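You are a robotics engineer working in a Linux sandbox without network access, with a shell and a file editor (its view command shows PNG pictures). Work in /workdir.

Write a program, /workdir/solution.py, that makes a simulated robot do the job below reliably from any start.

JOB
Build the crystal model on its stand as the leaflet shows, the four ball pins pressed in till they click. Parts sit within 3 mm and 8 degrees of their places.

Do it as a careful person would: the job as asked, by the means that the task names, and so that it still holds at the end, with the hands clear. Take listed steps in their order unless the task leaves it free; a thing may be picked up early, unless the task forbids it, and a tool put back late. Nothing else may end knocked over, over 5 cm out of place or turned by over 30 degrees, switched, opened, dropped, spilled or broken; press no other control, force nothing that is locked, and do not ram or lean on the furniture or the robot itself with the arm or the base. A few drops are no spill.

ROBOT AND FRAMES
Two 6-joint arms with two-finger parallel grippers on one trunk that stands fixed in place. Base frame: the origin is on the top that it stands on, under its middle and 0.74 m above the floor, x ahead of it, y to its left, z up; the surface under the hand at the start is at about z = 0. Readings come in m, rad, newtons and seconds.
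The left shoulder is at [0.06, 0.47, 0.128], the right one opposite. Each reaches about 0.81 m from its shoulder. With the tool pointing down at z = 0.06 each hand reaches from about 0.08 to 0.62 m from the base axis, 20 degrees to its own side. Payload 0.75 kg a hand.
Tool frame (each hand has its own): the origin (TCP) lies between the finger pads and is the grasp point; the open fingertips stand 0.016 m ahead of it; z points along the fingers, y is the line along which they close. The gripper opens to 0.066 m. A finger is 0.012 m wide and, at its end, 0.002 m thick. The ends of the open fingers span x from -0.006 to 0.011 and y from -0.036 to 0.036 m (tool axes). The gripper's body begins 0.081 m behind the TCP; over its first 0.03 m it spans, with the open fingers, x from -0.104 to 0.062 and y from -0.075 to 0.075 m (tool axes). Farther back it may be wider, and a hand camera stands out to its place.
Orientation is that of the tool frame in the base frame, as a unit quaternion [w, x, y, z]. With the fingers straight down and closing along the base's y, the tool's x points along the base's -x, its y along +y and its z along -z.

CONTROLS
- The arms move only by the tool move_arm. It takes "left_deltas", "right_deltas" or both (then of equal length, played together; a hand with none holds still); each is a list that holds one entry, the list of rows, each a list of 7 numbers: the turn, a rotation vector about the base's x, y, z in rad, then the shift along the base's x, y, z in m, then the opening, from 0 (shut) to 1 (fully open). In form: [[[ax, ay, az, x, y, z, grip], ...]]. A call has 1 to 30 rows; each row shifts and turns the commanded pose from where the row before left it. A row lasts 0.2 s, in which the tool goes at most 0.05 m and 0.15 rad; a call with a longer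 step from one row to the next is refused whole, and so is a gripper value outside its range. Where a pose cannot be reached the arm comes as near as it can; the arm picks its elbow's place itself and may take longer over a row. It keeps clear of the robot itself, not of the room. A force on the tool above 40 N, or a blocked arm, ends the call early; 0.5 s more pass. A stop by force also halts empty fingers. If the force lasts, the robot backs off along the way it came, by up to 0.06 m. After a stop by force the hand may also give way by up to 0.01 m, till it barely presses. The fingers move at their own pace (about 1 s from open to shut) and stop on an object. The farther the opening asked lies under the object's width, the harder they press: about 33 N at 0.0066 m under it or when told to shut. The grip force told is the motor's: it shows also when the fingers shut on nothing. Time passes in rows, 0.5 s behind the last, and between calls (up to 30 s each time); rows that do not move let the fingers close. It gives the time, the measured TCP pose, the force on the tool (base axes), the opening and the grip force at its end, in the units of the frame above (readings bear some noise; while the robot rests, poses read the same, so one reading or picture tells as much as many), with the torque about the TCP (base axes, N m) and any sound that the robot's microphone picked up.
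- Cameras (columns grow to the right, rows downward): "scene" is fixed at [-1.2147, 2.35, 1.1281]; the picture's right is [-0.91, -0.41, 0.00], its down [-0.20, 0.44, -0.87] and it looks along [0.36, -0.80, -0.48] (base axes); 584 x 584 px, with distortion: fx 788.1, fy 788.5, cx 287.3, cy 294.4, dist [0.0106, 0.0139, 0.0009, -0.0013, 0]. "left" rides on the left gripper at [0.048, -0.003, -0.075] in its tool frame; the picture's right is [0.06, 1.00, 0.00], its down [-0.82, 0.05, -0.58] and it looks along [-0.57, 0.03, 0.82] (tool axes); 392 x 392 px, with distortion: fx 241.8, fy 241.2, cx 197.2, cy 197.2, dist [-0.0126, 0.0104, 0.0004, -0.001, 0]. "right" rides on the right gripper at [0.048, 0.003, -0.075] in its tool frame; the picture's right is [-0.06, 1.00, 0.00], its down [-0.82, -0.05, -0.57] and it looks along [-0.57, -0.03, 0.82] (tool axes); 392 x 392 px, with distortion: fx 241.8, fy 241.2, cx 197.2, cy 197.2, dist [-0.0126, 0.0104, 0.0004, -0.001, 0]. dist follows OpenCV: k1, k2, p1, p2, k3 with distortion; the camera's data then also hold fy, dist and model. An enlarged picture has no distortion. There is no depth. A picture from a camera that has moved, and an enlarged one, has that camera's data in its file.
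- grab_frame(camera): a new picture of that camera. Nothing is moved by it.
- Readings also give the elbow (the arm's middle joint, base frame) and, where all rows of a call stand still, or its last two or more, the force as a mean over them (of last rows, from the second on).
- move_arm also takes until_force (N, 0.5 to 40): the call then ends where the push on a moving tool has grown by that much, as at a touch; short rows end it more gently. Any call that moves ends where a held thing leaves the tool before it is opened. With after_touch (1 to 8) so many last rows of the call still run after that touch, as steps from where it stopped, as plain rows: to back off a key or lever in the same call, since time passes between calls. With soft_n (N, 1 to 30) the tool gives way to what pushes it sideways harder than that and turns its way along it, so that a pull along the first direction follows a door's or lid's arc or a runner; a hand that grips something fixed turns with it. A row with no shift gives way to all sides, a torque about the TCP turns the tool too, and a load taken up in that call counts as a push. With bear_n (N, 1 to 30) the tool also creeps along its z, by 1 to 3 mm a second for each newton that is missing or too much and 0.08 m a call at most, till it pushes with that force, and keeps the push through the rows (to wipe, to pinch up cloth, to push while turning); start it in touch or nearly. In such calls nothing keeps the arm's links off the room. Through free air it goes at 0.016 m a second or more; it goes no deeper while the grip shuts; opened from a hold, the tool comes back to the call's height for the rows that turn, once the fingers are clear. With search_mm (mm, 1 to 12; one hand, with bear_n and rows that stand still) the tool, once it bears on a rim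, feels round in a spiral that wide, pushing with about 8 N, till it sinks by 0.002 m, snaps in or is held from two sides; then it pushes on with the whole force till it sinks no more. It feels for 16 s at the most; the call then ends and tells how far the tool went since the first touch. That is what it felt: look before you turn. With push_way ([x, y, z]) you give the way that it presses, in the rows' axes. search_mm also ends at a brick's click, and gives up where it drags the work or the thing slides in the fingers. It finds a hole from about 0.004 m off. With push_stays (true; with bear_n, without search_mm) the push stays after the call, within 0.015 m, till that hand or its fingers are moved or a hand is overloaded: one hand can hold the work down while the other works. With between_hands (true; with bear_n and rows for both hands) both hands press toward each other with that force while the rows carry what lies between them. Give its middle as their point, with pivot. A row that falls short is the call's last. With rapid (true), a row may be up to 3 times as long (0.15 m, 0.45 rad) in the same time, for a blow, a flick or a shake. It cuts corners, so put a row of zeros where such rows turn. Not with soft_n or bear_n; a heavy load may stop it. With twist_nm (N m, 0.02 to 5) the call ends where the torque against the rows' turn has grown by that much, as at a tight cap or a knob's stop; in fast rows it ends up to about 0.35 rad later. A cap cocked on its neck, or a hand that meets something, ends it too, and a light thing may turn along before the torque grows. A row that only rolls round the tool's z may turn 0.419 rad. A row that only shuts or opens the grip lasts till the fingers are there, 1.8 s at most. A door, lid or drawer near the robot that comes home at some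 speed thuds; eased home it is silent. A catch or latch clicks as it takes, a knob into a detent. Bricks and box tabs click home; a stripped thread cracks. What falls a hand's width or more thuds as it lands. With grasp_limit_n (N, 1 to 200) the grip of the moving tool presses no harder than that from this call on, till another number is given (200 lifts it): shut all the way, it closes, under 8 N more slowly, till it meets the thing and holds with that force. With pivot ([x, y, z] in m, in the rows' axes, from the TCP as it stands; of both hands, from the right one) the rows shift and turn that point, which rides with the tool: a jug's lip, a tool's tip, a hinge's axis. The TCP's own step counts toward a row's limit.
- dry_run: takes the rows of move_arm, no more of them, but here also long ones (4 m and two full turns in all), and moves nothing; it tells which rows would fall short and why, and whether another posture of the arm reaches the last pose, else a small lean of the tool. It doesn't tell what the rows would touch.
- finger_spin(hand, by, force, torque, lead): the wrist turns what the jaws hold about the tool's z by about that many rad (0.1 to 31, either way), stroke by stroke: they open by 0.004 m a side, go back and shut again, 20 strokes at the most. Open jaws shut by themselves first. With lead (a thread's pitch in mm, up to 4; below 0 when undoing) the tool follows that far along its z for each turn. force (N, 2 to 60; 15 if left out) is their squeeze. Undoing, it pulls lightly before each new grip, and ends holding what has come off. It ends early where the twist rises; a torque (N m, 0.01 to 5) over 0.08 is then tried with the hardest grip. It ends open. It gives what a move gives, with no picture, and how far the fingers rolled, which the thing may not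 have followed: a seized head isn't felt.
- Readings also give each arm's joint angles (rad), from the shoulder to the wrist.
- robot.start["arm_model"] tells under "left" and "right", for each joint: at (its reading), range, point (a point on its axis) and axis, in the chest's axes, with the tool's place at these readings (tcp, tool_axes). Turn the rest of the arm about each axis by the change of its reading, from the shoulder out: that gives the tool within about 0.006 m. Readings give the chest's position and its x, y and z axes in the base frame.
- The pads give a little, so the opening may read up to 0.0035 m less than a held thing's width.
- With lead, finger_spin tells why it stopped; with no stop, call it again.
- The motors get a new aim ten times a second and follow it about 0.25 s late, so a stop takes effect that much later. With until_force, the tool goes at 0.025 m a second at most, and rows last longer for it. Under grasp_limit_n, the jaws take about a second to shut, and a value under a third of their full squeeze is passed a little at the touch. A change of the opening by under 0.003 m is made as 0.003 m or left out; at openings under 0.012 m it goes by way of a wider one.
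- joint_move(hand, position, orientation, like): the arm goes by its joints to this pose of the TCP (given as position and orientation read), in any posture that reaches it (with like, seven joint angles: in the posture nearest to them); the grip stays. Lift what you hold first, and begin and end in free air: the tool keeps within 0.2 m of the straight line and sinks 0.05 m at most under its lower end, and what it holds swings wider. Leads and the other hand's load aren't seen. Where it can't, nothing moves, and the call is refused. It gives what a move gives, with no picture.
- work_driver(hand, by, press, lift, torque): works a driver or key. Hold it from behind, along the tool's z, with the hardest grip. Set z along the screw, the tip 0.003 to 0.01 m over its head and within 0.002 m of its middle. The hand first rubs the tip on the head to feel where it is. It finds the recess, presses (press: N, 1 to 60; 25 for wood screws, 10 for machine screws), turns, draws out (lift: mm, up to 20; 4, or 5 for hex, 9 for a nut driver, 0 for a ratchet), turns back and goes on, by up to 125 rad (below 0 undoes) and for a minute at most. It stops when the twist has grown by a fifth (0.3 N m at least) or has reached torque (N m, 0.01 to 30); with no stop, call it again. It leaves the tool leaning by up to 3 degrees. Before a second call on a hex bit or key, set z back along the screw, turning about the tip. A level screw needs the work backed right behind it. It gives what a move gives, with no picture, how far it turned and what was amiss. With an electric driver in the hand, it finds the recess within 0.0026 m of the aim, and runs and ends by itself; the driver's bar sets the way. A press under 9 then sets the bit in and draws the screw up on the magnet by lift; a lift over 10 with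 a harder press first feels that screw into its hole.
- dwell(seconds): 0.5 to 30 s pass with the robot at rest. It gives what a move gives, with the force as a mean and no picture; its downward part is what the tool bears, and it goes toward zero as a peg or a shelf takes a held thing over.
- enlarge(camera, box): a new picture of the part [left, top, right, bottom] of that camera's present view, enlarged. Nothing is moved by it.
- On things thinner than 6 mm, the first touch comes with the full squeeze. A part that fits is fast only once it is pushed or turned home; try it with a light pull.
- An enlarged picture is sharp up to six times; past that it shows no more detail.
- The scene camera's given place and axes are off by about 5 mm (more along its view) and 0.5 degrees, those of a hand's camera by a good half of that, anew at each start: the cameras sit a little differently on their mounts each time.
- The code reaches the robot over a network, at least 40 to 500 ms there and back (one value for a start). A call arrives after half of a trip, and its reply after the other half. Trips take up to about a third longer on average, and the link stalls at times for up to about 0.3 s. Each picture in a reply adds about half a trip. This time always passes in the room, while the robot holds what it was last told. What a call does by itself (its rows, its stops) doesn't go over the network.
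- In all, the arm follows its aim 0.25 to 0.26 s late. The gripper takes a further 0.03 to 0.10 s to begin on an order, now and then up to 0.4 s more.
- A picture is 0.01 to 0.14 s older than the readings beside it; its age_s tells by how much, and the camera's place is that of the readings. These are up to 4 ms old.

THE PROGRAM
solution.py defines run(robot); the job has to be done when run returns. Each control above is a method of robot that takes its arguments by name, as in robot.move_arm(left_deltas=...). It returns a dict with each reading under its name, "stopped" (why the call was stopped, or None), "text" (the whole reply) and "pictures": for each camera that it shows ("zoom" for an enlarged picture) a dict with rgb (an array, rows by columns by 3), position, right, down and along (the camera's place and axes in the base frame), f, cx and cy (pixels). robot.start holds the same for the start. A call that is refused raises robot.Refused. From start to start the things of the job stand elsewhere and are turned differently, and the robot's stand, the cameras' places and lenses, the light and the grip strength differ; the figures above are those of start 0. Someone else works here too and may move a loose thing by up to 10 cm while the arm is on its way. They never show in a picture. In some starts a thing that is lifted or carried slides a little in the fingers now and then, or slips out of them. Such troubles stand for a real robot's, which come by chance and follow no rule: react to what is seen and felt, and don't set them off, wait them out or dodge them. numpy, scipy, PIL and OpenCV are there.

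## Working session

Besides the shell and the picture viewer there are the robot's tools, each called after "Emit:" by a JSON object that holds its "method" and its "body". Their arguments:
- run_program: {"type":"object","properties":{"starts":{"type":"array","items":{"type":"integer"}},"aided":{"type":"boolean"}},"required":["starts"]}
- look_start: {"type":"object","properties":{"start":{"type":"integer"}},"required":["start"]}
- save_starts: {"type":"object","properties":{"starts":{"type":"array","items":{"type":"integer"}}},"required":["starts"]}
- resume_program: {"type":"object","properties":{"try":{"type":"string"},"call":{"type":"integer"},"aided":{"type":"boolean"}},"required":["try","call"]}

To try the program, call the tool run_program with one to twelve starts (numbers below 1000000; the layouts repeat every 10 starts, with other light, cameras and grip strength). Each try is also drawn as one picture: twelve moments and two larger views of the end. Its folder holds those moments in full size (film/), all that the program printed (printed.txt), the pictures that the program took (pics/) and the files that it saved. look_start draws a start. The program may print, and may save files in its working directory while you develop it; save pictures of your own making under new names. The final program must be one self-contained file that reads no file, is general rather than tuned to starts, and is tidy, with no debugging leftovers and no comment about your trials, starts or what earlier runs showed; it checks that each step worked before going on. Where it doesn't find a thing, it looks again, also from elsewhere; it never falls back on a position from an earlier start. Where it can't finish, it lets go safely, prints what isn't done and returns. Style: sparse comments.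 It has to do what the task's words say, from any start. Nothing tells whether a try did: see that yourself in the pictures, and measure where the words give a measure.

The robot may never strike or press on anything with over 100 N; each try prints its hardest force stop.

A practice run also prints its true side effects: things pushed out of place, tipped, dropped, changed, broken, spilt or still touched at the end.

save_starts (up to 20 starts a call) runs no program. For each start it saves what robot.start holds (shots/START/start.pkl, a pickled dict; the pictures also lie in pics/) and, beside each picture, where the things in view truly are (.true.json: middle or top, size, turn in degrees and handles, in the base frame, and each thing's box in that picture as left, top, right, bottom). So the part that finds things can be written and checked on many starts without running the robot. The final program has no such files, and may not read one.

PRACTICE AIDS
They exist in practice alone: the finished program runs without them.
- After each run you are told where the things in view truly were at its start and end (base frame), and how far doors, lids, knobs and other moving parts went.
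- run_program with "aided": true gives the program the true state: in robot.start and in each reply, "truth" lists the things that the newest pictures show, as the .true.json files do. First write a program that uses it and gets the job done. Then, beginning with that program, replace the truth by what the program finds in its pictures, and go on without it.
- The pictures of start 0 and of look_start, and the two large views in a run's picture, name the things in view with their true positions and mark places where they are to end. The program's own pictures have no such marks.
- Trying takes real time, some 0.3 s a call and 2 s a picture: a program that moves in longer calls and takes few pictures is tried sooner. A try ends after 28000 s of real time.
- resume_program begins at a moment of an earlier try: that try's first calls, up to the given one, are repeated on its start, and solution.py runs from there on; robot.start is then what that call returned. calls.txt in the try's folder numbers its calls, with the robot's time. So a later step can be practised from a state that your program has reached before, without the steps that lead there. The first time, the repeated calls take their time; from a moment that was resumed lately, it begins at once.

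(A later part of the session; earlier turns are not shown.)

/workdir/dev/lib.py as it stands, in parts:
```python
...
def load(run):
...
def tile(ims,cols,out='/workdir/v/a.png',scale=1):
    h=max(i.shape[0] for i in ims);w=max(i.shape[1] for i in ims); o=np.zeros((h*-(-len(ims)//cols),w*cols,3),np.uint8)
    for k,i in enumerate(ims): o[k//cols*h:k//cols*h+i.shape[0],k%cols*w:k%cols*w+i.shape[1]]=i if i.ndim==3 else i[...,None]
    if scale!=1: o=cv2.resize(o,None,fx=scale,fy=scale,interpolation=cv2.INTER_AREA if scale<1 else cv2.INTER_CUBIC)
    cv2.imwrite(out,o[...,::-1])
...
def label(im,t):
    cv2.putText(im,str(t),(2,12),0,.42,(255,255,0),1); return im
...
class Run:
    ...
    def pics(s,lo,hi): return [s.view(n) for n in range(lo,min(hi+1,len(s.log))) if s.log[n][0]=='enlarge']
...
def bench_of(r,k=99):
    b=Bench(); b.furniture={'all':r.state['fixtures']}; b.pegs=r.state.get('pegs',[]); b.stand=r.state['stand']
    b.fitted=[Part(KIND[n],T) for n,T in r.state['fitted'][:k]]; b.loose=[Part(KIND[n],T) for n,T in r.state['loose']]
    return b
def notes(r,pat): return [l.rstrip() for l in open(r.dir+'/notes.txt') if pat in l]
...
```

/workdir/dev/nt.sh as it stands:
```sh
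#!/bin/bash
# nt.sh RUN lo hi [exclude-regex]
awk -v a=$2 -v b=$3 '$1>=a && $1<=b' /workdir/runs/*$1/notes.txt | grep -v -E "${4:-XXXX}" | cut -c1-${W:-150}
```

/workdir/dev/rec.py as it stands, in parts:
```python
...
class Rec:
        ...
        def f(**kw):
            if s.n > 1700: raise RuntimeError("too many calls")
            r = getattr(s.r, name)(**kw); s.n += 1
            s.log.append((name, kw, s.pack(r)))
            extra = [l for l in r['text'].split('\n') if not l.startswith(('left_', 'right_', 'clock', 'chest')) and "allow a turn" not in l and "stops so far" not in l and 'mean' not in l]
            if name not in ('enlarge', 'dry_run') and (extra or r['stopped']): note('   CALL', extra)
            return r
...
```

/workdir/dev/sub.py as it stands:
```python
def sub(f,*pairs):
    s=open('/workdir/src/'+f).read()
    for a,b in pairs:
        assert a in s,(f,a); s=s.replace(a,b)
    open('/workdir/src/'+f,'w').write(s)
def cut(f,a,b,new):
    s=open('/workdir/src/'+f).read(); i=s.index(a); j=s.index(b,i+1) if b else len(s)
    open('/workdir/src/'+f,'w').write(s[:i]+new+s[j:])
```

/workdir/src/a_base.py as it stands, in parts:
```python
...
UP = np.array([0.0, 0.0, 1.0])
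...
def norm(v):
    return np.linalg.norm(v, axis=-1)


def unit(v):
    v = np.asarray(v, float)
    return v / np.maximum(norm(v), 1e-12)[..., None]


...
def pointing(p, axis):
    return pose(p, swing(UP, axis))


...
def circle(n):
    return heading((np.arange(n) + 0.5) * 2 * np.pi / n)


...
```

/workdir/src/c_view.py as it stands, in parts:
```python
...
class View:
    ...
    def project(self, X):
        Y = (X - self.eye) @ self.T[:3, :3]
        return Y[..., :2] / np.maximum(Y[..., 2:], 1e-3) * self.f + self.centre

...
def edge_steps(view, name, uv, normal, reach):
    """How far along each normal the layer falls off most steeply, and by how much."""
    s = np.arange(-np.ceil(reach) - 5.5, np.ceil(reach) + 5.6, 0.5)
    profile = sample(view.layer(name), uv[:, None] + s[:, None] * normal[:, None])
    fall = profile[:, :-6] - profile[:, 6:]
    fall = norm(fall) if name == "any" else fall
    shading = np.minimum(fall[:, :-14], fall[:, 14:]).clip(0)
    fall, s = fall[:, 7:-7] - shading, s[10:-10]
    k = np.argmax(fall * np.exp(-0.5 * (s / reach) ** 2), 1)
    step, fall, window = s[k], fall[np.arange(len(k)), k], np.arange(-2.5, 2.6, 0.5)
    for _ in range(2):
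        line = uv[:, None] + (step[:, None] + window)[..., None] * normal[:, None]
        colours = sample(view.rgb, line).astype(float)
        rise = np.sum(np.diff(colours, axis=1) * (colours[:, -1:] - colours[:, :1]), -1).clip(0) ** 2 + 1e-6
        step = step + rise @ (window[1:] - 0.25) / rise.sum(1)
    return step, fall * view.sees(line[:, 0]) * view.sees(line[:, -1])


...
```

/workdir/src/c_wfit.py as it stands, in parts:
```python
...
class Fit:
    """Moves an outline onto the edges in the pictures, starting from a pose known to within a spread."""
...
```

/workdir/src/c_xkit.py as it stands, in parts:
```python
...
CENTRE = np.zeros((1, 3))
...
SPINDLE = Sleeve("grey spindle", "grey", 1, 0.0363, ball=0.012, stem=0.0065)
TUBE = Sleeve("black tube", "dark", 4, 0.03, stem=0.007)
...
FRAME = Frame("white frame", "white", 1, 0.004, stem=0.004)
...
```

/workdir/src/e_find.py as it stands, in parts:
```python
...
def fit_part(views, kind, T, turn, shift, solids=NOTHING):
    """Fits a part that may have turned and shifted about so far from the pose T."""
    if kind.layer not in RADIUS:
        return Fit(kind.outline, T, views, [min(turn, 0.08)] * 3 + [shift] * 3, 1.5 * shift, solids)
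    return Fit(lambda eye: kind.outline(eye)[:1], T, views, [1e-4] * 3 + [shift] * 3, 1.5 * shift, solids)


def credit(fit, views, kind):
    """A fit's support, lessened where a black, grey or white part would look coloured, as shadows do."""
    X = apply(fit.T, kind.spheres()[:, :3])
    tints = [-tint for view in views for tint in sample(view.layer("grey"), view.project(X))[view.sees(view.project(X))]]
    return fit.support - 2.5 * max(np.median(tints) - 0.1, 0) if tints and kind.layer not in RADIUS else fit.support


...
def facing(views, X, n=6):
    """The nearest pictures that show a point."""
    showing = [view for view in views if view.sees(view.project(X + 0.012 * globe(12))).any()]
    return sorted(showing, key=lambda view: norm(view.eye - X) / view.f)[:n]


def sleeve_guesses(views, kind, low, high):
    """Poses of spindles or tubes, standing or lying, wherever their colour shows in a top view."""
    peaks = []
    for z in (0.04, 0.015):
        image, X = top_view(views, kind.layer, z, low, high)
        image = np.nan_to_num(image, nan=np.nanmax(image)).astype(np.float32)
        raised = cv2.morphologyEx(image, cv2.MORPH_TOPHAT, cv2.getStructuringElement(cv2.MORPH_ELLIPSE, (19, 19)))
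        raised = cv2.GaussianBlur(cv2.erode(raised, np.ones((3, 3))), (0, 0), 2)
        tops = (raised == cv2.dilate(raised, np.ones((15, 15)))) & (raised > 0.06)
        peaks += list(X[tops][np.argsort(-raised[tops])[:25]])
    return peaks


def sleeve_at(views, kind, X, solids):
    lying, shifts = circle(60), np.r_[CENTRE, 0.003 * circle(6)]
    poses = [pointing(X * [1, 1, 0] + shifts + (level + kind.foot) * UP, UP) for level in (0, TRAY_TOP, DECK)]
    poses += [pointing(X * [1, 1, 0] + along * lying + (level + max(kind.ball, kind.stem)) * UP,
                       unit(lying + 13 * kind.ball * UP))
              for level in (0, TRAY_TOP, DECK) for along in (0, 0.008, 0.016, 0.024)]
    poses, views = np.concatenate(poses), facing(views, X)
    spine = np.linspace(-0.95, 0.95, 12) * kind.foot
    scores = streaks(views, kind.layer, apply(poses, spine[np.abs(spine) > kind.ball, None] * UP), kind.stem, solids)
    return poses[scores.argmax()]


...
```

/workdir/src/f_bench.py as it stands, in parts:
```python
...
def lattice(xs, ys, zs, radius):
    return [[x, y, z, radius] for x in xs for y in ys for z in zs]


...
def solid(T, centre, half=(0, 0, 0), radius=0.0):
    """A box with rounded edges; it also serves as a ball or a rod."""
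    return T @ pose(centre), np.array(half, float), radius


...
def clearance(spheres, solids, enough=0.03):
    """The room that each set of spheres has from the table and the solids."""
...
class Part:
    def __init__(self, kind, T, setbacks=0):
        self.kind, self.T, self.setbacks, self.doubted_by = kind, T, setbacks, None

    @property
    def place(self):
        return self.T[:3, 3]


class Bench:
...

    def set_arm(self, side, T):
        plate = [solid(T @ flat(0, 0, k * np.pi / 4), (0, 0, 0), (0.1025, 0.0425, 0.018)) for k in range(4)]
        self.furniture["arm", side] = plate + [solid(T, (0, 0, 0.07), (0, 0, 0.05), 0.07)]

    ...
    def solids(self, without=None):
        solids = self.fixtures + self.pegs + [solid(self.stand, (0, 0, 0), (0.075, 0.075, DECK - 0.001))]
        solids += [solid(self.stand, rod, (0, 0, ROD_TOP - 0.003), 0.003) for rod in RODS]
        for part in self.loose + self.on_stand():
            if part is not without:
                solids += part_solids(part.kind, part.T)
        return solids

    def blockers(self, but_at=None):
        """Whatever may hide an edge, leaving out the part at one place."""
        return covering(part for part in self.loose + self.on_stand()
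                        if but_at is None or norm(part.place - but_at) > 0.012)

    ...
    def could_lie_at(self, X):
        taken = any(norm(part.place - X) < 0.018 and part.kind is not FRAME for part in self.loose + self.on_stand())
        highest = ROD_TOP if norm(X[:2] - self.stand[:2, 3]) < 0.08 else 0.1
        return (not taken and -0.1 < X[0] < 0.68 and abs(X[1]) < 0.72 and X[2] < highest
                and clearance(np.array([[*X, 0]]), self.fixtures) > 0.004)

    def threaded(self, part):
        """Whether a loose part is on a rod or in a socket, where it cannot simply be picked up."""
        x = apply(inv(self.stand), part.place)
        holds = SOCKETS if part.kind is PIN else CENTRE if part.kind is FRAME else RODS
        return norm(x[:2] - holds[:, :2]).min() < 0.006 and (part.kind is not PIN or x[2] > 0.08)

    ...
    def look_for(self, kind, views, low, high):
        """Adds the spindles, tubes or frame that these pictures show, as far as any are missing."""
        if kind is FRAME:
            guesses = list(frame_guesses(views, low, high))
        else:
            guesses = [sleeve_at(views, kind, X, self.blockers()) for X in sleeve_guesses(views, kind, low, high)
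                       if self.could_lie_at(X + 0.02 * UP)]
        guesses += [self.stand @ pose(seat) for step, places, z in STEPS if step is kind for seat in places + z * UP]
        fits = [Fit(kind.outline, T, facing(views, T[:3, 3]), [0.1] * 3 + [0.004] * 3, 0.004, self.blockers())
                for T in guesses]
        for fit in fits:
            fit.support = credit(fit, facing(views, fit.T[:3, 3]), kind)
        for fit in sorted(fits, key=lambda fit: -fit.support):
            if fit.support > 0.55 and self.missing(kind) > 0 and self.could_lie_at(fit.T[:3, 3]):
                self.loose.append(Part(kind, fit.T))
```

```bash
cd /workdir && W=150 dev/nt.sh 019_start93 620 1300 "hold|held|stand" | head -70; cat dev/x_drop.py; ls runs | tail -25
```

```text
620 seated 0.761 92 [ 1.44 1.5 0. -0.74 0.23 -0.01]
620 ==== black tube 3
624 inspect black tube [ 258.29 -153.77 39.63] [ 0. -0. 1.] 0.859
624 plan right 0.393 0.017 lean 5.96 [-0.1 -0. -0.99] [ 4.52 0. 21.92] 0.032 [0.24 0.01 0.09] 0
627 last look 0.793 [-1.83 -5.27 0. 0.48 0.05 0.11]
631 gripped 12.7 [ 1.25 -2.77 -0.17 -0.39 0.25 -0.51] [-2.5 -5.6 2.5]
632 ==== black tube 3
635 CALL ['heard: thud']
636 INJECTED black tube [ 0.26 -0.13 0.23]
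636 HALT dropped on purpose
636 ==== black tube 3
643 stock {'black tube': 1}
643 ==== black tube 3
647 inspect black tube [ 378.06 -147.97 39.37] [0. 0. 1.] 0.842
647 plan right 0.394 0.0171 lean 5.97 [-0.1 -0. -0.99] [ 4.54 0. 21.92] 0.032 [0.24 0.01 0.09] 0
650 last look 0.859 [-1.35 -4.69 0.01 0.27 0.31 0.29]
653 gripped 12.7 [-1.07 -1.84 -1.45 -0.51 -0.26 0.33] [3.6 1.9 5.7]
654 ==== black tube 3
666 entered [[ -0.58 0.47 -11.26]] [ 6.5 19.7 6.9]
667 down 0 [ 5.69 -4.9 -2.59 0.09 0.06 2.56] [0.1 2.1 4.8]
670 seated 0.815 92 [ 0.53 -0.36 -0. -0.45 0.1 -0.45]
670 ==== black tube 2
674 inspect black tube [ 437.74 -145.08 39.03] [0. 0. 1.] 0.924
674 plan right 0.745 0.182 lean 19.5 [-0.34 0. -0.94] [ 8.03 -0. 21.13] 0.032 [0.38 0.02 0.09] 0
677 last look 0.87 [-1.97 -0.43 0. 0.43 0.19 0.02]
680 gripped 12.7 [ 3.84 3.96 0.32 -0.58 0.55 -0.26] [-4.7 -3.5 2.1]
681 ==== black tube 2
690 entered [[ 0.16 0.17 -12.41]] [12.4 19.3 6. ]
691 down 0 [ 4.04 -3.85 -0.29 0.13 0.74 3.26] [2.7 3.6 6.1]
694 seated 0.813 91 [ 0.16 -0.56 -0. -0.12 -0.27 -0.54]
694 ==== black tube 1
724 stock {'black tube': 1}
752 stock {}
758 stock {}
758 ==== black tube 1
762 inspect black tube [ 450.76 -295.11 16.98] [-0.06 1. 0. ] 0.365
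764 inspect black tube [ 450.71 -294.7 17.34] [-0.05 1. -0.01] 0.542
764 HALT a part has gone from its place
764 ==== black tube 1
770 stock {'black tube': 1}
770 ==== black tube 1
800 stock {'black tube': 1}
828 stock {'black tube': 1}
834 stock {'black tube': 1}
834 ==== black tube 1
864 stock {'black tube': 1}
892 stock {}
898 stock {}
898 ==== black tube 1
902 inspect black tube [ -43.35 -422.07 39.14] [-0.1 0.03 0.99] 0.0543
904 inspect black tube [ -43.73 -422.15 38.5 ] [-0.08 0.01 1. ] 0.0978
904 HALT a part has gone from its place
904 ==== black tube 1
910 stock {'black tube': 1}
910 ==== black tube 1
940 stock {'black tube': 1}
968 stock {}
974 stock {}
974 ==== black tube 1
978 inspect black tube [ 369.37 -268.1 17.08] [ 0.05 -1. 0. ] 0.622
980 inspect black tube [ 369.06 -267.97 17.95] [ 0.05 -1. 0. ] 0.481
980 HALT a part has gone from its place
980 ==== black tube 1
986 stock {'black tube': 1}
986 ==== black tube 1
1016 stock {'black tube': 1}
1044 stock {'green bead': -1}
1050 stock {}
1050 ==== black tube 1
1054 inspect black tube [ 369.37 -269.07 17.32] [ 0.05 -1. 0.01] 0.615
_send = Arm.send
DROP = {}
def _dropping(s, moves):
    if not DROP:
        DROP['rng'] = g = np.random.default_rng(int(abs(s.robot.start['pictures']['left']['f']) * 1e4) + int(abs(s.robot.start['left_position'][1]) * 1e5))
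        DROP.update({SPINDLE: int(g.random() < 0.7), TUBE: 1, FRAME: int(g.random() < 0.7), PIN: 1, GREEN: 1, RED: 0})
    g, k = DROP['rng'], s.held
    if k and DROP[k] and len(moves) >= 9 and np.sum(moves[:, 5]) > 0.02 and g.random() < 0.6 / k.count:
        DROP[k] -= 1
        n = int(g.integers(3, len(moves)))
        _send(s, moves[:n])
        s.grip = (s.width + 0.006) / FULL_GAP; _send(s, np.zeros((2, 6)))
        s.grip = 0; _send(s, np.zeros((2, 6)))
        s.sync()
        note('INJECTED', k.name, s.tool()[:3, 3])
        raise Halt('dropped on purpose')
    _send(s, moves)
Arm.send = _dropping
017_start75
017_start76
017_start77
017_start78
017_start79
018_start80
018_start81
018_start82
018_start83
018_start84
018_start85
018_start86
018_start87
018_start88
018_start89
019_start90
019_start91
019_start92
019_start93
019_start94
019_start95
019_start96
019_start97
019_start98
019_start99
```

```bash
cd /workdir && grep -H INJECTED runs/*/notes.txt | grep -E "tube|spindle|frame" | cut -c1-120; python3 - <<'E'
import pickle
log,kept,state=pickle.load(open('/workdir/runs/019_start93/log.pkl','rb'))
print(log[639][0]); 
for t in log[639][2]['truth']: print(t)
E
```

```text
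runs/019_start90/notes.txt:122 INJECTED grey spindle [0.49 0.37 0.1 ]
runs/019_start90/notes.txt:634 INJECTED white frame [ 0.39 -0.34 0.07]
runs/019_start91/notes.txt:126 INJECTED grey spindle [0.39 0.36 0.11]
runs/019_start91/notes.txt:729 INJECTED white frame [ 0.38 -0.44 0.06]
runs/019_start92/notes.txt:576 INJECTED black tube [ 0.37 -0.16 0.1 ]
runs/019_start93/notes.txt:118 INJECTED grey spindle [0.4 0.42 0.1 ]
runs/019_start93/notes.txt:636 INJECTED black tube [ 0.26 -0.13 0.23]
runs/019_start93/notes.txt:1302 INJECTED white frame [ 0.41 -0.33 0.06]
runs/019_start95/notes.txt:122 INJECTED grey spindle [0.28 0.25 0.12]
runs/019_start95/notes.txt:769 INJECTED black tube [0.3 0.11 0.22]
runs/019_start95/notes.txt:819 INJECTED white frame [ 0.34 -0.35 0.07]
runs/019_start96/notes.txt:125 INJECTED grey spindle [0.47 0.31 0.12]
runs/019_start96/notes.txt:672 INJECTED white frame [ 0.41 -0.24 0.2 ]
runs/019_start97/notes.txt:120 INJECTED grey spindle [0.48 0.4 0.09]
runs/019_start97/notes.txt:734 INJECTED black tube [ 0.16 -0.12 0.07]
runs/019_start97/notes.txt:835 INJECTED white frame [ 0.4 -0.25 0.07]
runs/019_start98/notes.txt:122 INJECTED grey spindle [0.36 0.2 0.11]
runs/019_start98/notes.txt:781 INJECTED black tube [ 0.26 -0.16 0.08]
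runs/019_start98/notes.txt:859 INJECTED white frame [ 0.4 -0.24 0.06]
runs/019_start99/notes.txt:120 INJECTED grey spindle [0.37 0.26 0.11]
runs/019_start99/notes.txt:675 INJECTED white frame [ 0.39 -0.34 0.07]
enlarge
{'name': 'crystal model stand', 'centre': [0.303, 0.012, 0.075], 'size': [0.15, 0.15, 0.151], 'yaw': 47.0, 'tilt': 0, 'foot_top_z': [0.0, 0.151]}
{'name': 'green bead', 'centre': [0.188, 0.494, 0.017], 'size': [0.034, 0.034, 0.032], 'yaw': 50.0, 'tilt': 101, 'foot_top_z': [-0.006, 0.039]}
{'name': 'green bead', 'centre': [0.26, 0.371, 0.025], 'size': [0.034, 0.034, 0.032], 'yaw': -90.0, 'tilt': 0, 'foot_top_z': [0.009, 0.041]}
{'name': 'green bead', 'centre': [0.305, -0.059, 0.04], 'size': [0.034, 0.034, 0.032], 'yaw': -163.0, 'tilt': 0, 'foot_top_z': [0.024, 0.056]}
{'name': 'green bead', 'centre': [0.232, 0.01, 0.04], 'size': [0.034, 0.034, 0.032], 'yaw': 16.0, 'tilt': 0, 'foot_top_z': [0.024, 0.056]}
{'name': 'red bead', 'centre': [0.121, 0.288, 0.014], 'size': [0.03, 0.03, 0.027], 'yaw': 0.0, 'tilt': 0, 'foot_top_z': [0.0, 0.027]}
{'name': 'green bead', 'centre': [0.373, 0.014, 0.04], 'size': [0.034, 0.034, 0.032], 'yaw': 109.0, 'tilt': 0, 'foot_top_z': [0.024, 0.056]}
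{'name': 'green bead', 'centre': [0.301, 0.082, 0.04], 'size': [0.034, 0.034, 0.032], 'yaw': -131.0, 'tilt': 0, 'foot_top_z': [0.024, 0.056]}
{'name': 'green bead', 'centre': [0.267, 0.579, 0.017], 'size': [0.034, 0.034, 0.032], 'yaw': 167.0, 'tilt': 79, 'foot_top_z': [-0.008, 0.042]}
{'name': 'green bead', 'centre': [0.467, 0.366, 0.025], 'size': [0.034, 0.034, 0.032], 'yaw': -75.0, 'tilt': 0, 'foot_top_z': [0.009, 0.041]}
{'name': 'red bead', 'centre': [0.303, 0.011, 0.04], 'size': [0.03, 0.03, 0.027], 'yaw': 2.0, 'tilt': 0, 'foot_top_z': [0.026, 0.053]}
{'name': 'grey spindle bead', 'centre': [0.303, 0.012, 0.09], 'size': [0.024, 0.024, 0.073], 'yaw': -49.0, 'tilt': 0, 'foot_top_z': [0.053, 0.126]}
{'name': 'black spacer tube', 'centre': [0.055, -0.133, 0.007], 'size': [0.014, 0.014, 0.06], 'yaw': -5.0, 'tilt': 90, 'foot_top_z': [-0.003, 0.017]}
{'name': 'black spacer tube', 'centre': [0.305, -0.059, 0.086], 'size': [0.014, 0.014, 0.06], 'yaw': 79.0, 'tilt': 0, 'foot_top_z': [0.056, 0.116]}
{'name': 'black spacer tube', 'centre': [0.372, -0.156, 0.039], 'size': [0.014, 0.014, 0.06], 'yaw': -88.0, 'tilt': 0, 'foot_top_z': [0.009, 0.069]}
{'name': 'black spacer tube', 'centre': [0.432, -0.154, 0.039], 'size': [0.014, 0.014, 0.06], 'yaw': -88.0, 'tilt': 0, 'foot_top_z': [0.009, 0.069]}
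```

```bash
cd /workdir && cat > dev/t_lying.py <<'E'
from lib import *
import re
CASES=[]
def cases():
    for d in sorted(glob.glob('/workdir/runs/019_start*')):
        name=d.split('/')[-1]; r=Run(name)
        N=[l.split() for l in open(d+'/notes.txt')]
        for l in N:
            if l[1]=='INJECTED' and l[3] in('spindle','tube'):
                n=int(l[0]); kind=SPINDLE if l[3]=='spindle' else TUBE
                stocks=[int(m[0]) for m in N if m[1]=='stock' and int(m[0])>n]
                yield name,r,kind,n,stocks
if __name__=='__main__':
  for name,r,kind,n,stocks in cases():
    s=stocks[0]; tr=[]
    for m in range(n,s+1):
        for t in r.log[m][2].get('truth') or []:
            if kind.name.split()[1] in t['name'] and (t['tilt']>10 or kind is SPINDLE): tr.append((t['centre'],t['tilt'],t['yaw']))
    print(name,kind.name,n,stocks[:6],tr[-1:] )
    print('   ',[l[:110] for l in notes(r,'') if n<int(l.split()[0])<s+14 and ('stock' in l or 'inspect' in l or 'HALT' in l)])
E
cd dev && python3 t_lying.py
```

```text
019_start90 grey spindle 122 [129, 379, 641, 766, 795, 823] [([0.508, 0.329, 0.012], 81, -116.0)]
    ['129 stock {}', '133 inspect grey spindle [503.16 331.11 12.8 ] [-0.8 -0.57 0.17] 0.744']
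019_start91 grey spindle 126 [133, 304, 503, 531, 537, 736] [([0.393, 0.359, 0.045], 0, 34.0)]
    ["133 stock {'red bead': -1, 'ball pin': 1}", '137 inspect grey spindle [389.23 361.18 45.49] [-0. -0. 1.] 0.907']
019_start92 black tube 576 [583, 834] []
    ['583 stock {}', '587 inspect black tube [ 370.02 -161.78 40.1 ] [ 0. -0. 1.] 0.842']
019_start93 grey spindle 118 [125, 343, 494, 522, 528, 643] [([0.401, 0.403, 0.045], 0, 48.0)]
    ['125 stock {}', '129 inspect grey spindle [397.99 412.29 46.32] [-0. -0. 1.] 0.819']
019_start93 black tube 636 [643, 724, 752, 758, 770, 800] [([0.055, -0.133, 0.007], 90, -5.0)]
    ["643 stock {'black tube': 1}", '647 inspect black tube [ 378.06 -147.97 39.37] [0. 0. 1.] 0.842']
019_start95 grey spindle 122 [129, 289, 619, 776, 826] [([0.281, 0.255, 0.045], 0, 62.0)]
    ['129 stock {}', '133 inspect grey spindle [277.83 251.95 45.53] [-0. -0. 1.] 0.828']
019_start95 black tube 769 [776, 826] []
    ['776 stock {}', '783 inspect red bead [146.5 361.69 14.98] [ 0. -0. 1.] 1']
019_start96 grey spindle 125 [132, 363, 679] [([0.466, 0.305, 0.045], 0, -62.0)]
    ['132 stock {}', '136 inspect grey spindle [471.05 312.8 45.3 ] [-0.01 -0. 1. ] 0.758']
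019_start97 grey spindle 120 [181, 424, 493, 762, 842] [([0.238, 0.073, 0.09], 0, 12.0)]
    ['138 inspect grey spindle [ 53.87 146.77 33.85] [-0.01 0.04 1. ] 0.366', '140 inspect grey spindle [ 53.6 146.82 35.97] [-0. -0. 1.] 0.629', '165 inspect green bead [305.82 224.35 24.84] [ 0. -0. 1.] 0.727', '174 HALT dropped on purpose', '181 stock {}', '185 inspect green bead [307.15 221.91 25.16] [ 0. -0. 1.] 0.703']
019_start97 black tube 734 [762, 842] [([0.249, 0.02, 0.235], 35, 33.0)]
    ['737 HALT the left arm fell short', '754 inspect black tube [ 54.67 146.99 29.18] [-0.02 0.06 1. ] 0.44', '756 inspect black tube [ 54.63 147.22 29.69] [-0.02 0.06 1. ] 0.319', '756 HALT a part has gone from its place', '762 stock {}', '766 inspect black tube [ 54.84 145.94 30.94] [-0. -0. 1.] 0.886']
019_start98 grey spindle 122 [129, 201, 454, 529, 557, 563] [([0.311, 0.219, 0.021], 99, 136.0)]
    ['129 stock {}', '133 inspect grey spindle [315.46 219.09 21.86] [ 0.5 -0.85 0.16] 0.895']
019_start98 black tube 781 [866] []
    ['802 HALT the black tube did not go on', '821 inspect red bead [203.33 498.31 14.64] [-0. -0. 1.] 1', '849 inspect white frame [ 405.73 -295.33 22.02] [0. 0. 1.] 0.784', '859 HALT dropped on purpose', '866 stock {}', '870 inspect white frame [ 405.76 -295.61 22.17] [ 0. -0. 1.] 0.797']
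019_start99 grey spindle 120 [127, 397, 682, 814] [([0.386, 0.259, 0.045], 0, -65.0)]
    ['127 stock {}', '131 inspect grey spindle [370.06 263.89 45.47] [-0. -0. 1.] 0.762']
```

```bash
cd /workdir/dev && cat > t_tube.py <<'E'
from lib import *
r=Run('019_start93'); b=bench_of(r,11); b.loose=[]
X=np.array([0.0607,-0.1307,0.007])
ims=[]
for lo,hi in ((637,643),(724,752),(864,892)):
    V=[v for v in r.pics(lo,hi) if v.arm.side=='right']
    for v in facing(V,X)[:4]:
        im=v.rgb.copy(); cv2.circle(im,tuple(v.project(X).astype(int)),45,(255,255,0),1); ims.append(label(im,v.n))
tile(ims,4,scale=0.8)
E
python3 t_tube.py
```

```text
(no output)
```

View /workdir/v/a.png

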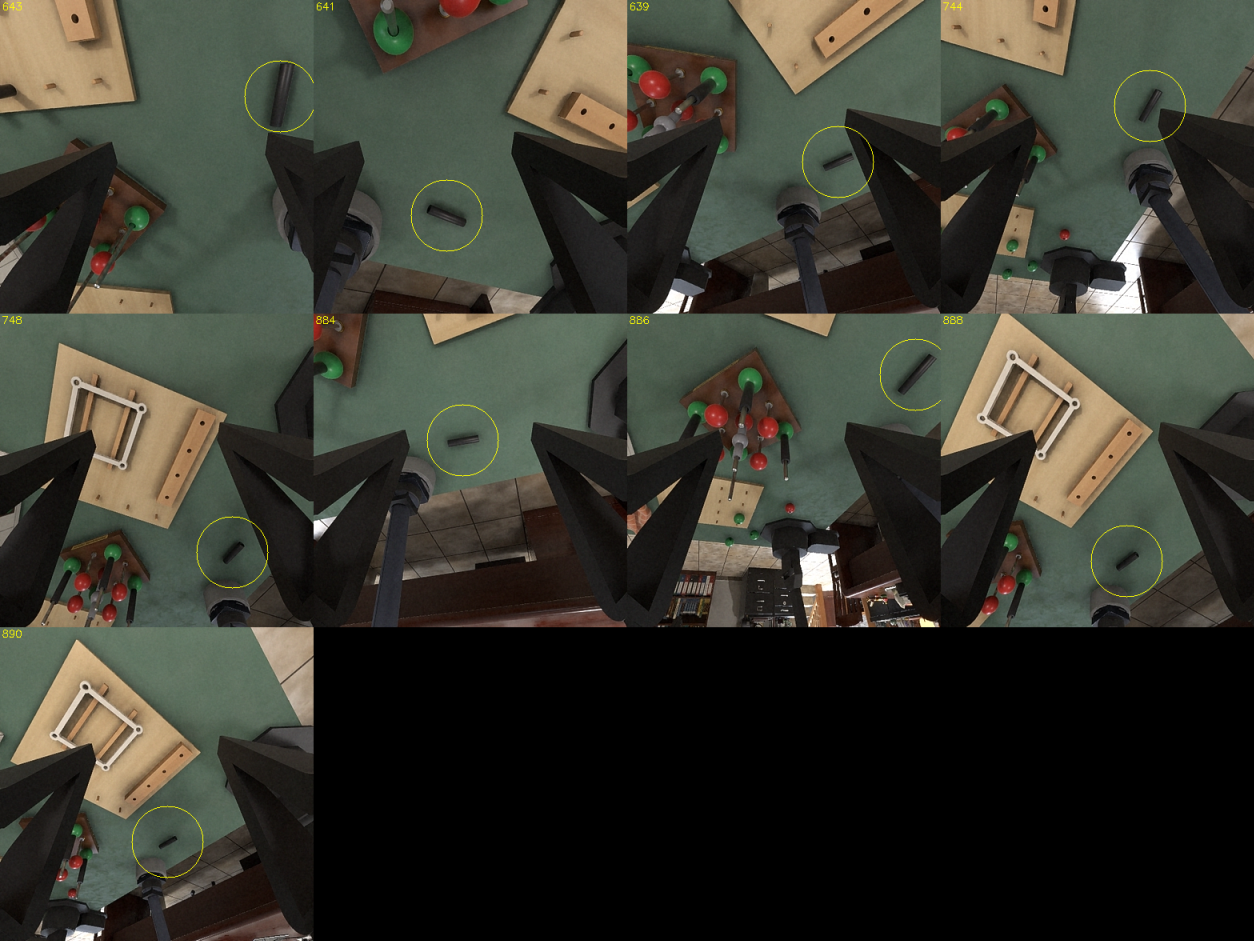

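```bash
cd /workdir/dev && cat > e.py <<'E'
from sub import *
sub('e_find.py',
("""def sleeve_at(views, kind, X, solids):
    lying, shifts = circle(60), np.r_[CENTRE, 0.003 * circle(6)]
    poses = [pointing(X * [1, 1, 0] + shifts + (level + kind.foot) * UP, UP) for level in (0, TRAY_TOP, DECK)]
    poses += [pointing(X * [1, 1, 0] + along * lying + (level + max(kind.ball, kind.stem)) * UP,
                       unit(lying + 13 * kind.ball * UP))
              for level in (0, TRAY_TOP, DECK) for along in (0, 0.008, 0.016, 0.024)]
""","""def sleeve_at(views, kind, X, solids):
    \"\"\"The likeliest pose of a spindle or tube that stands or lies near a point of a surface.\"\"\"
    ways, rest = circle(60), X + max(kind.ball, kind.stem) * UP
    poses = [pointing(X + np.r_[CENTRE, 0.003 * circle(6)] + kind.foot * UP, UP)]
    poses += [pointing(rest + along * ways + aside * np.cross(UP, ways), unit(ways + 13 * kind.ball * UP))
              for along in (0, 0.008, 0.016, 0.024) for aside in (-0.005, 0, 0.005)]
"""),
("for z in (0.04, 0.015):","for z in (0.04, 0.012):"))
sub('f_bench.py',
("""            guesses = [sleeve_at(views, kind, X, self.blockers()) for X in sleeve_guesses(views, kind, low, high)
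                       if self.could_lie_at(X + 0.02 * UP)]
""","""            spots = [X for X in sleeve_guesses(views, kind, low, high) if self.could_lie_at(X + 0.023 * UP)]
            guesses = [sleeve_at(views, kind, self.surface_under(X), self.blockers()) for X in spots]
"""),
("""    def threaded(self, part):""","""    def surface_under(self, X):
        column = np.array(lattice([X[0]], [X[1]], (0, TRAY_TOP), -0.003))
        covered = np.sum(clearance(column[:, None], self.fixtures + [self.deck]) < 0)
        return np.array([X[0], X[1], (0, TRAY_TOP, DECK)[covered]])

    def threaded(self, part):"""),
("""        solids = self.fixtures + self.pegs + [solid(self.stand, (0, 0, 0), (0.075, 0.075, DECK - 0.001))]
""","""        solids = self.fixtures + self.pegs + [self.deck]
"""),
("""    def set_arm(self, side, T):""","""    @property
    def deck(self):
        return solid(self.stand, (0, 0, 0), (0.075, 0.075, DECK - 0.001))

    def set_arm(self, side, T):"""))
E
python3 e.py && cat > t_tube.py <<'E'
from lib import *
def trial(r,b,kind,X,lo,hi,side,near=None):
    V=[v for v in r.pics(lo,hi) if v.arm.side==side]; s=-V[0].arm.sign
    low,high=((-0.05,s*0.3-0.35),(0.62,s*0.3+0.35)) if near is None else (np.array(near)-0.25,np.array(near)+0.25)
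    t=time.time(); P=sleeve_guesses(V,kind,low,high)
    out=[]
    for p in P:
        if not b.could_lie_at(p+0.023*UP): continue
        T=sleeve_at(V,kind,b.surface_under(p),b.blockers()); f=Fit(kind.outline,T,facing(V,T[:3,3]),[0.1]*3+[0.004]*3,0.004,b.blockers()); F=facing(V,f.T[:3,3])
        out.append((credit(f,F,kind),f.support,f.points,(f.T[:3,3]*1000).round(),f.T[:3,2].round(1),norm(f.T[:3,3]-X)<0.02))
    out.sort(key=lambda o:-o[0]); print(lo,hi,len(V),len(out),'%.1fs'%(time.time()-t))
    for i,o in enumerate(out):
        if i<3 or o[-1]: print('   %.2f %.2f'%o[:2],*o[2:])
r=Run('019_start93'); b=bench_of(r,13); b.loose=[]; X=np.array([0.0607,-0.1307,0.007])
trial(r,b,TUBE,X,637,643,'right',[0.26,-0.13])
for a in (724,800,864,940,1016): trial(r,b,TUBE,X,a,a+28,'right')
r=Run('019_start90'); b=bench_of(r,1); b.loose=[]
trial(r,b,SPINDLE,np.array([.503,.331,.013]),123,129,'left',[0.49,0.37])
r=Run('019_start98'); b=bench_of(r,1); b.loose=[]
trial(r,b,SPINDLE,np.array([.315,.219,.022]),123,129,'left',[0.36,0.2])
E
python3 t_tube.py
```

```text
637 643 3 41 2.1s
   0.68 0.68 207 [  62. -131.    8.] [ 0.  -1.   0.1] True
   0.31 0.31 140 [41. 23.  8.] [-0.7  0.7  0. ] False
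   0.30 0.43 207 [  69. -132.    6.] [0. 1. 0.] True
724 752 13 37 3.7s
   0.66 0.66 167 [  61. -131.    7.] [-0.1 -1.   0. ] True
   0.59 0.81 415 [ 449. -266.   21.] [ 0.1 -1.   0. ] False
   0.58 0.80 404 [ 451. -294.   22.] [-0.1  1.   0. ] False
   0.12 0.33 168 [  77. -127.    5.] [-0.6  0.8  0. ] True
800 828 13 36 3.8s
   0.89 0.89 168 [  61. -130.    7.] [-0.1 -1.   0. ] True
   0.55 0.77 434 [ 450. -293.   22.] [-0.  1. -0.] False
   0.50 0.72 456 [ 449. -269.   22.] [ 0.1 -1.  -0. ] False
   0.17 0.36 168 [  77. -127.    7.] [-0.6  0.8 -0. ] True
864 892 13 23 2.8s
   0.90 0.90 336 [  60. -131.    7.] [-0.1 -1.   0. ] True
   0.59 0.59 76 [ -44. -423.   30.] [-0.  0.  1.] False
   0.52 0.75 411 [ 450. -291.   22.] [-0.1  1.  -0. ] False
   0.08 0.27 352 [  76. -124.    6.] [-0.6  0.8 -0.1] True
940 968 13 35 4.0s
   0.86 0.86 363 [  60. -130.    6.] [-0.1 -1.   0. ] True
   0.52 0.73 416 [ 451. -295.   21.] [-0.1  1.   0. ] False
   0.46 0.66 442 [ 370. -269.   17.] [ 0.  -1.  -0.1] False
1016 1044 13 36 3.9s
   0.56 0.80 472 [ 449. -265.   21.] [ 0.1 -1.  -0. ] False
   0.53 0.67 456 [ 371. -290.   15.] [-0.1  1.  -0. ] False
   0.52 0.52 187 [  65. -131.    7.] [ 0.1 -1.  -0. ] True
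   0.35 0.35 131 [  55. -129.    8.] [0.6 0.8 0. ] True
   0.05 0.24 205 [  74. -136.    8.] [-0.6 -0.8 -0. ] True
123 129 3 6 0.4s
   0.91 0.91 256 [503. 331.  13.] [-0.8 -0.6  0.2] True
   0.90 0.90 256 [503. 331.  13.] [-0.8 -0.6  0.2] True
   -0.01 0.16 135 [588. 479.  35.] [0. 0. 1.] False
123 129 3 25 1.3s
   0.84 0.84 219 [315. 219.  21.] [ 0.5 -0.9  0.2] True
   0.81 0.81 221 [315. 219.  21.] [ 0.5 -0.9  0.2] True
   0.37 0.37 153 [529.  14.  12.] [-0.1 -1.   0.2] False
```

```bash
cd /workdir/dev && cat > e.py <<'E'
from sub import *
sub('f_bench.py',
("""        fits = [Fit(kind.outline, T, facing(views, T[:3, 3]), [0.1] * 3 + [0.004] * 3, 0.004, self.blockers())
                for T in guesses]
""","""        for _ in range(2):
            fits = [Fit(kind.outline, T, facing(views, T[:3, 3]), [0.1] * 3 + [0.004] * 3, 0.004, self.blockers())
                    for T in guesses]
            guesses = [fit.T for fit in fits if fit.support > 0.35]
"""))
E
python3 e.py && cat > t_tube.py <<'E'
from lib import *
def trial(r,b,kind,X,lo,hi,side,near=None):
    V=[v for v in r.pics(lo,hi) if v.arm.side==side]; s=-V[0].arm.sign; b.loose=[]
    low,high=((-0.05,s*0.3-0.35),(0.62,s*0.3+0.35)) if near is None else (np.array(near)-0.25,np.array(near)+0.25)
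    t=time.time(); b.look_for(kind,V,low,high)
    print(lo,hi,len(V),'%.1fs'%(time.time()-t),[((p.place*1000).round(),p.T[:3,2].round(1),round(credit(fit_part(facing(V,p.place),kind,p.T,0.01,0.001),facing(V,p.place),kind),2)) for p in b.loose])
r=Run('019_start93'); b=bench_of(r,13); b.loose=[]; X=np.array([0.0607,-0.1307,0.007])
trial(r,b,TUBE,X,637,643,'right',[0.26,-0.13])
for a in (724,800,864,940,1016): trial(r,b,TUBE,X,a,a+28,'right')
for k in range(80,90):
    r=Run(f'018_start{k}'); b=bench_of(r,0); n=int(notes(r,'align')[0].split()[0])
    trial(r,b,TUBE,X,0,n-4,'right'); trial(r,b,SPINDLE,X,0,n-4,'left'); trial(r,b,FRAME,X,0,n-4,'right'); trial(r,b,TUBE,X,0,n-4,'left')
E
python3 t_tube.py | sed 's/array//g; s/np.float[0-9]*//g; s/  */ /g'
```

```text
637 643 3 2.5s [(([ 60., -131., 7.]), ([-0.1, -1. , 0. ]), 0.83)]
724 752 13 5.5s [(([ 61., -131., 7.]), ([-0.1, -1. , 0. ]), 0.67)]
800 828 13 5.6s [(([ 60., -130., 7.]), ([-0.1, -1. , 0. ]), 0.89)]
864 892 13 4.3s [(([ 60., -131., 7.]), ([-0., -1., 0.]), 0.89)]
940 968 13 5.1s [(([ 60., -130., 6.]), ([-0.1, -1. , 0. ]), 0.86)]
1016 1044 13 5.3s [(([ 449., -265., 21.]), ([ 0.1, -1. , -0. ]), (0.57))]
0 78 19 5.6s [(([ 252., -159., 40.]), ([-0., -0., 1.]), (0.9)), (([ 373., -158., 40.]), ([-0., -0., 1.]), (0.88)), (([ 313., -159., 40.]), ([-0., -0., 1.]), (0.8)), (([ 433., -158., 40.]), ([-0., -0., 1.]), (0.79))]
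0 78 18 2.5s [(([493., 366., 36.]), ([ 0., -0., 1.]), 0.78)]
0 78 19 3.6s [(([ 398., -293., 22.]), ([0., 0., 1.]), 0.67)]
0 78 18 4.8s []
0 79 18 6.2s [(([ 246., -257., 41.]), ([-0., 0., 1.]), 0.82), (([ 306., -258., 41.]), ([0., 0., 1.]), (0.81)), (([ 366., -259., 41.]), ([0., 0., 1.]), (0.74)), (([ 426., -259., 40.]), ([-0., -0., 1.]), (0.7))]
0 79 19 2.6s [(([392., 361., 46.]), ([ 0., -0., 1.]), 0.69)]
0 79 18 3.9s [(([ 390., -394., 23.]), ([ 0., -0., 1.]), 0.72)]
0 79 19 4.2s []
0 78 18 4.7s [(([ 253., -153., 40.]), ([-0., -0., 1.]), (0.83)), (([ 373., -161., 40.]), ([-0., -0., 1.]), (0.79)), (([ 313., -157., 40.]), ([-0., -0., 1.]), (0.77)), (([ 433., -165., 40.]), ([-0., -0., 1.]), (0.73))]
0 78 19 2.5s [(([374., 300., 46.]), ([-0., -0., 1.]), 0.67)]
0 78 18 3.7s [(([ 389., -298., 23.]), ([0., 0., 1.]), 0.75)]
0 78 19 4.8s []
0 78 18 5.3s [(([ 377., -147., 40.]), ([-0., -0., 1.]), (0.77)), (([ 318., -150., 40.]), ([-0., -0., 1.]), (0.72)), (([ 258., -154., 39.]), ([-0., -0., 1.]), (0.71)), (([ 437., -144., 40.]), ([-0., 0., 1.]), (0.7))]
0 78 19 3.2s [(([398., 413., 46.]), ([-0., -0., 1.]), 0.82)]
0 78 18 3.7s [(([ 410., -281., 22.]), ([0., 0., 1.]), 0.73)]
0 78 19 4.4s []
0 77 18 5.4s [(([ 256., -167., 40.]), ([-0., -0., 1.]), (0.89)), (([ 316., -168., 40.]), ([-0., -0., 1.]), (0.78)), (([ 376., -169., 41.]), ([-0., -0., 1.]), (0.77)), (([ 436., -170., 40.]), ([-0., -0., 1.]), (0.75))]
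0 77 18 3.0s [(([375., 294., 46.]), ([-0., 0., 1.]), 0.69)]
0 77 18 4.1s [(([ 401., -304., 23.]), ([0., 0., 1.]), 0.73)]
0 77 18 4.9s []
0 77 18 5.1s [(([ 259., -163., 40.]), ([-0., -0., 1.]), (0.86)), (([ 319., -163., 40.]), ([-0., -0., 1.]), (0.82)), (([ 380., -164., 40.]), ([-0., -0., 1.]), (0.81)), (([ 199., -163., 40.]), ([-0., -0., 1.]), (0.81))]
0 77 18 1.5s [(([278., 253., 45.]), ([-0., 0., 1.]), 0.72)]
0 77 18 3.7s [(([ 344., -299., 22.]), ([0., 0., 1.]), 0.7)]
0 77 18 4.7s []
0 78 18 5.2s [(([ 326., -255., 40.]), ([-0., 0., 1.]), (0.85)), (([ 266., -256., 40.]), ([-0., 0., 1.]), (0.85)), (([ 446., -254., 41.]), ([-0., -0., 1.]), (0.75)), (([ 386., -255., 40.]), ([-0., 0., 1.]), (0.75))]
0 78 18 2.5s [(([470., 311., 47.]), ([-0., 0., 1.]), 0.84)]
0 78 18 4.1s [(([ 412., -390., 23.]), ([ 0., -0., 1.]), 0.71)]
0 78 18 5.1s []
0 78 19 5.3s [(([ 258., -161., 40.]), ([ 0., -0., 1.]), (0.88)), (([ 378., -162., 40.]), ([-0., -0., 1.]), (0.8)), (([ 318., -161., 40.]), ([-0., -0., 1.]), (0.78)), (([ 439., -162., 40.]), ([-0., -0., 1.]), (0.77))]
0 78 18 2.5s [(([476., 394., 46.]), ([-0., -0., 1.]), 0.88)]
0 78 19 3.7s [(([ 403., -297., 22.]), ([0., 0., 1.]), 0.67)]
0 78 18 5.1s []
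0 78 19 5.4s [(([ 259., -160., 39.]), ([-0., -0., 1.]), (0.88)), (([ 380., -160., 40.]), ([-0., -0., 1.]), (0.83)), (([ 440., -159., 40.]), ([-0., -0., 1.]), (0.83)), (([ 320., -160., 39.]), ([-0., -0., 1.]), (0.82))]
0 78 18 3.4s [(([356., 203., 36.]), ([ 0., -0., 1.]), 0.67)]
0 78 19 3.7s [(([ 405., -295., 22.]), ([0., 0., 1.]), 0.64)]
0 78 18 4.6s []
0 79 19 5.2s [(([ 239., -160., 40.]), ([-0., -0., 1.]), (0.89)), (([ 358., -152., 40.]), ([-0., -0., 1.]), (0.85)), (([ 298., -156., 40.]), ([-0., -0., 1.]), (0.82)), (([ 418., -147., 40.]), ([-0., -0., 1.]), (0.82))]
0 79 19 3.7s [(([372., 265., 46.]), ([-0., -0., 1.]), 0.79)]
0 79 19 3.7s [(([ 393., -285., 23.]), ([0., 0., 1.]), 0.66)]
0 79 19 4.4s [(([ 23., 648., 4.]), ([-1. , -0. , 0.1]), 0.53)]
```

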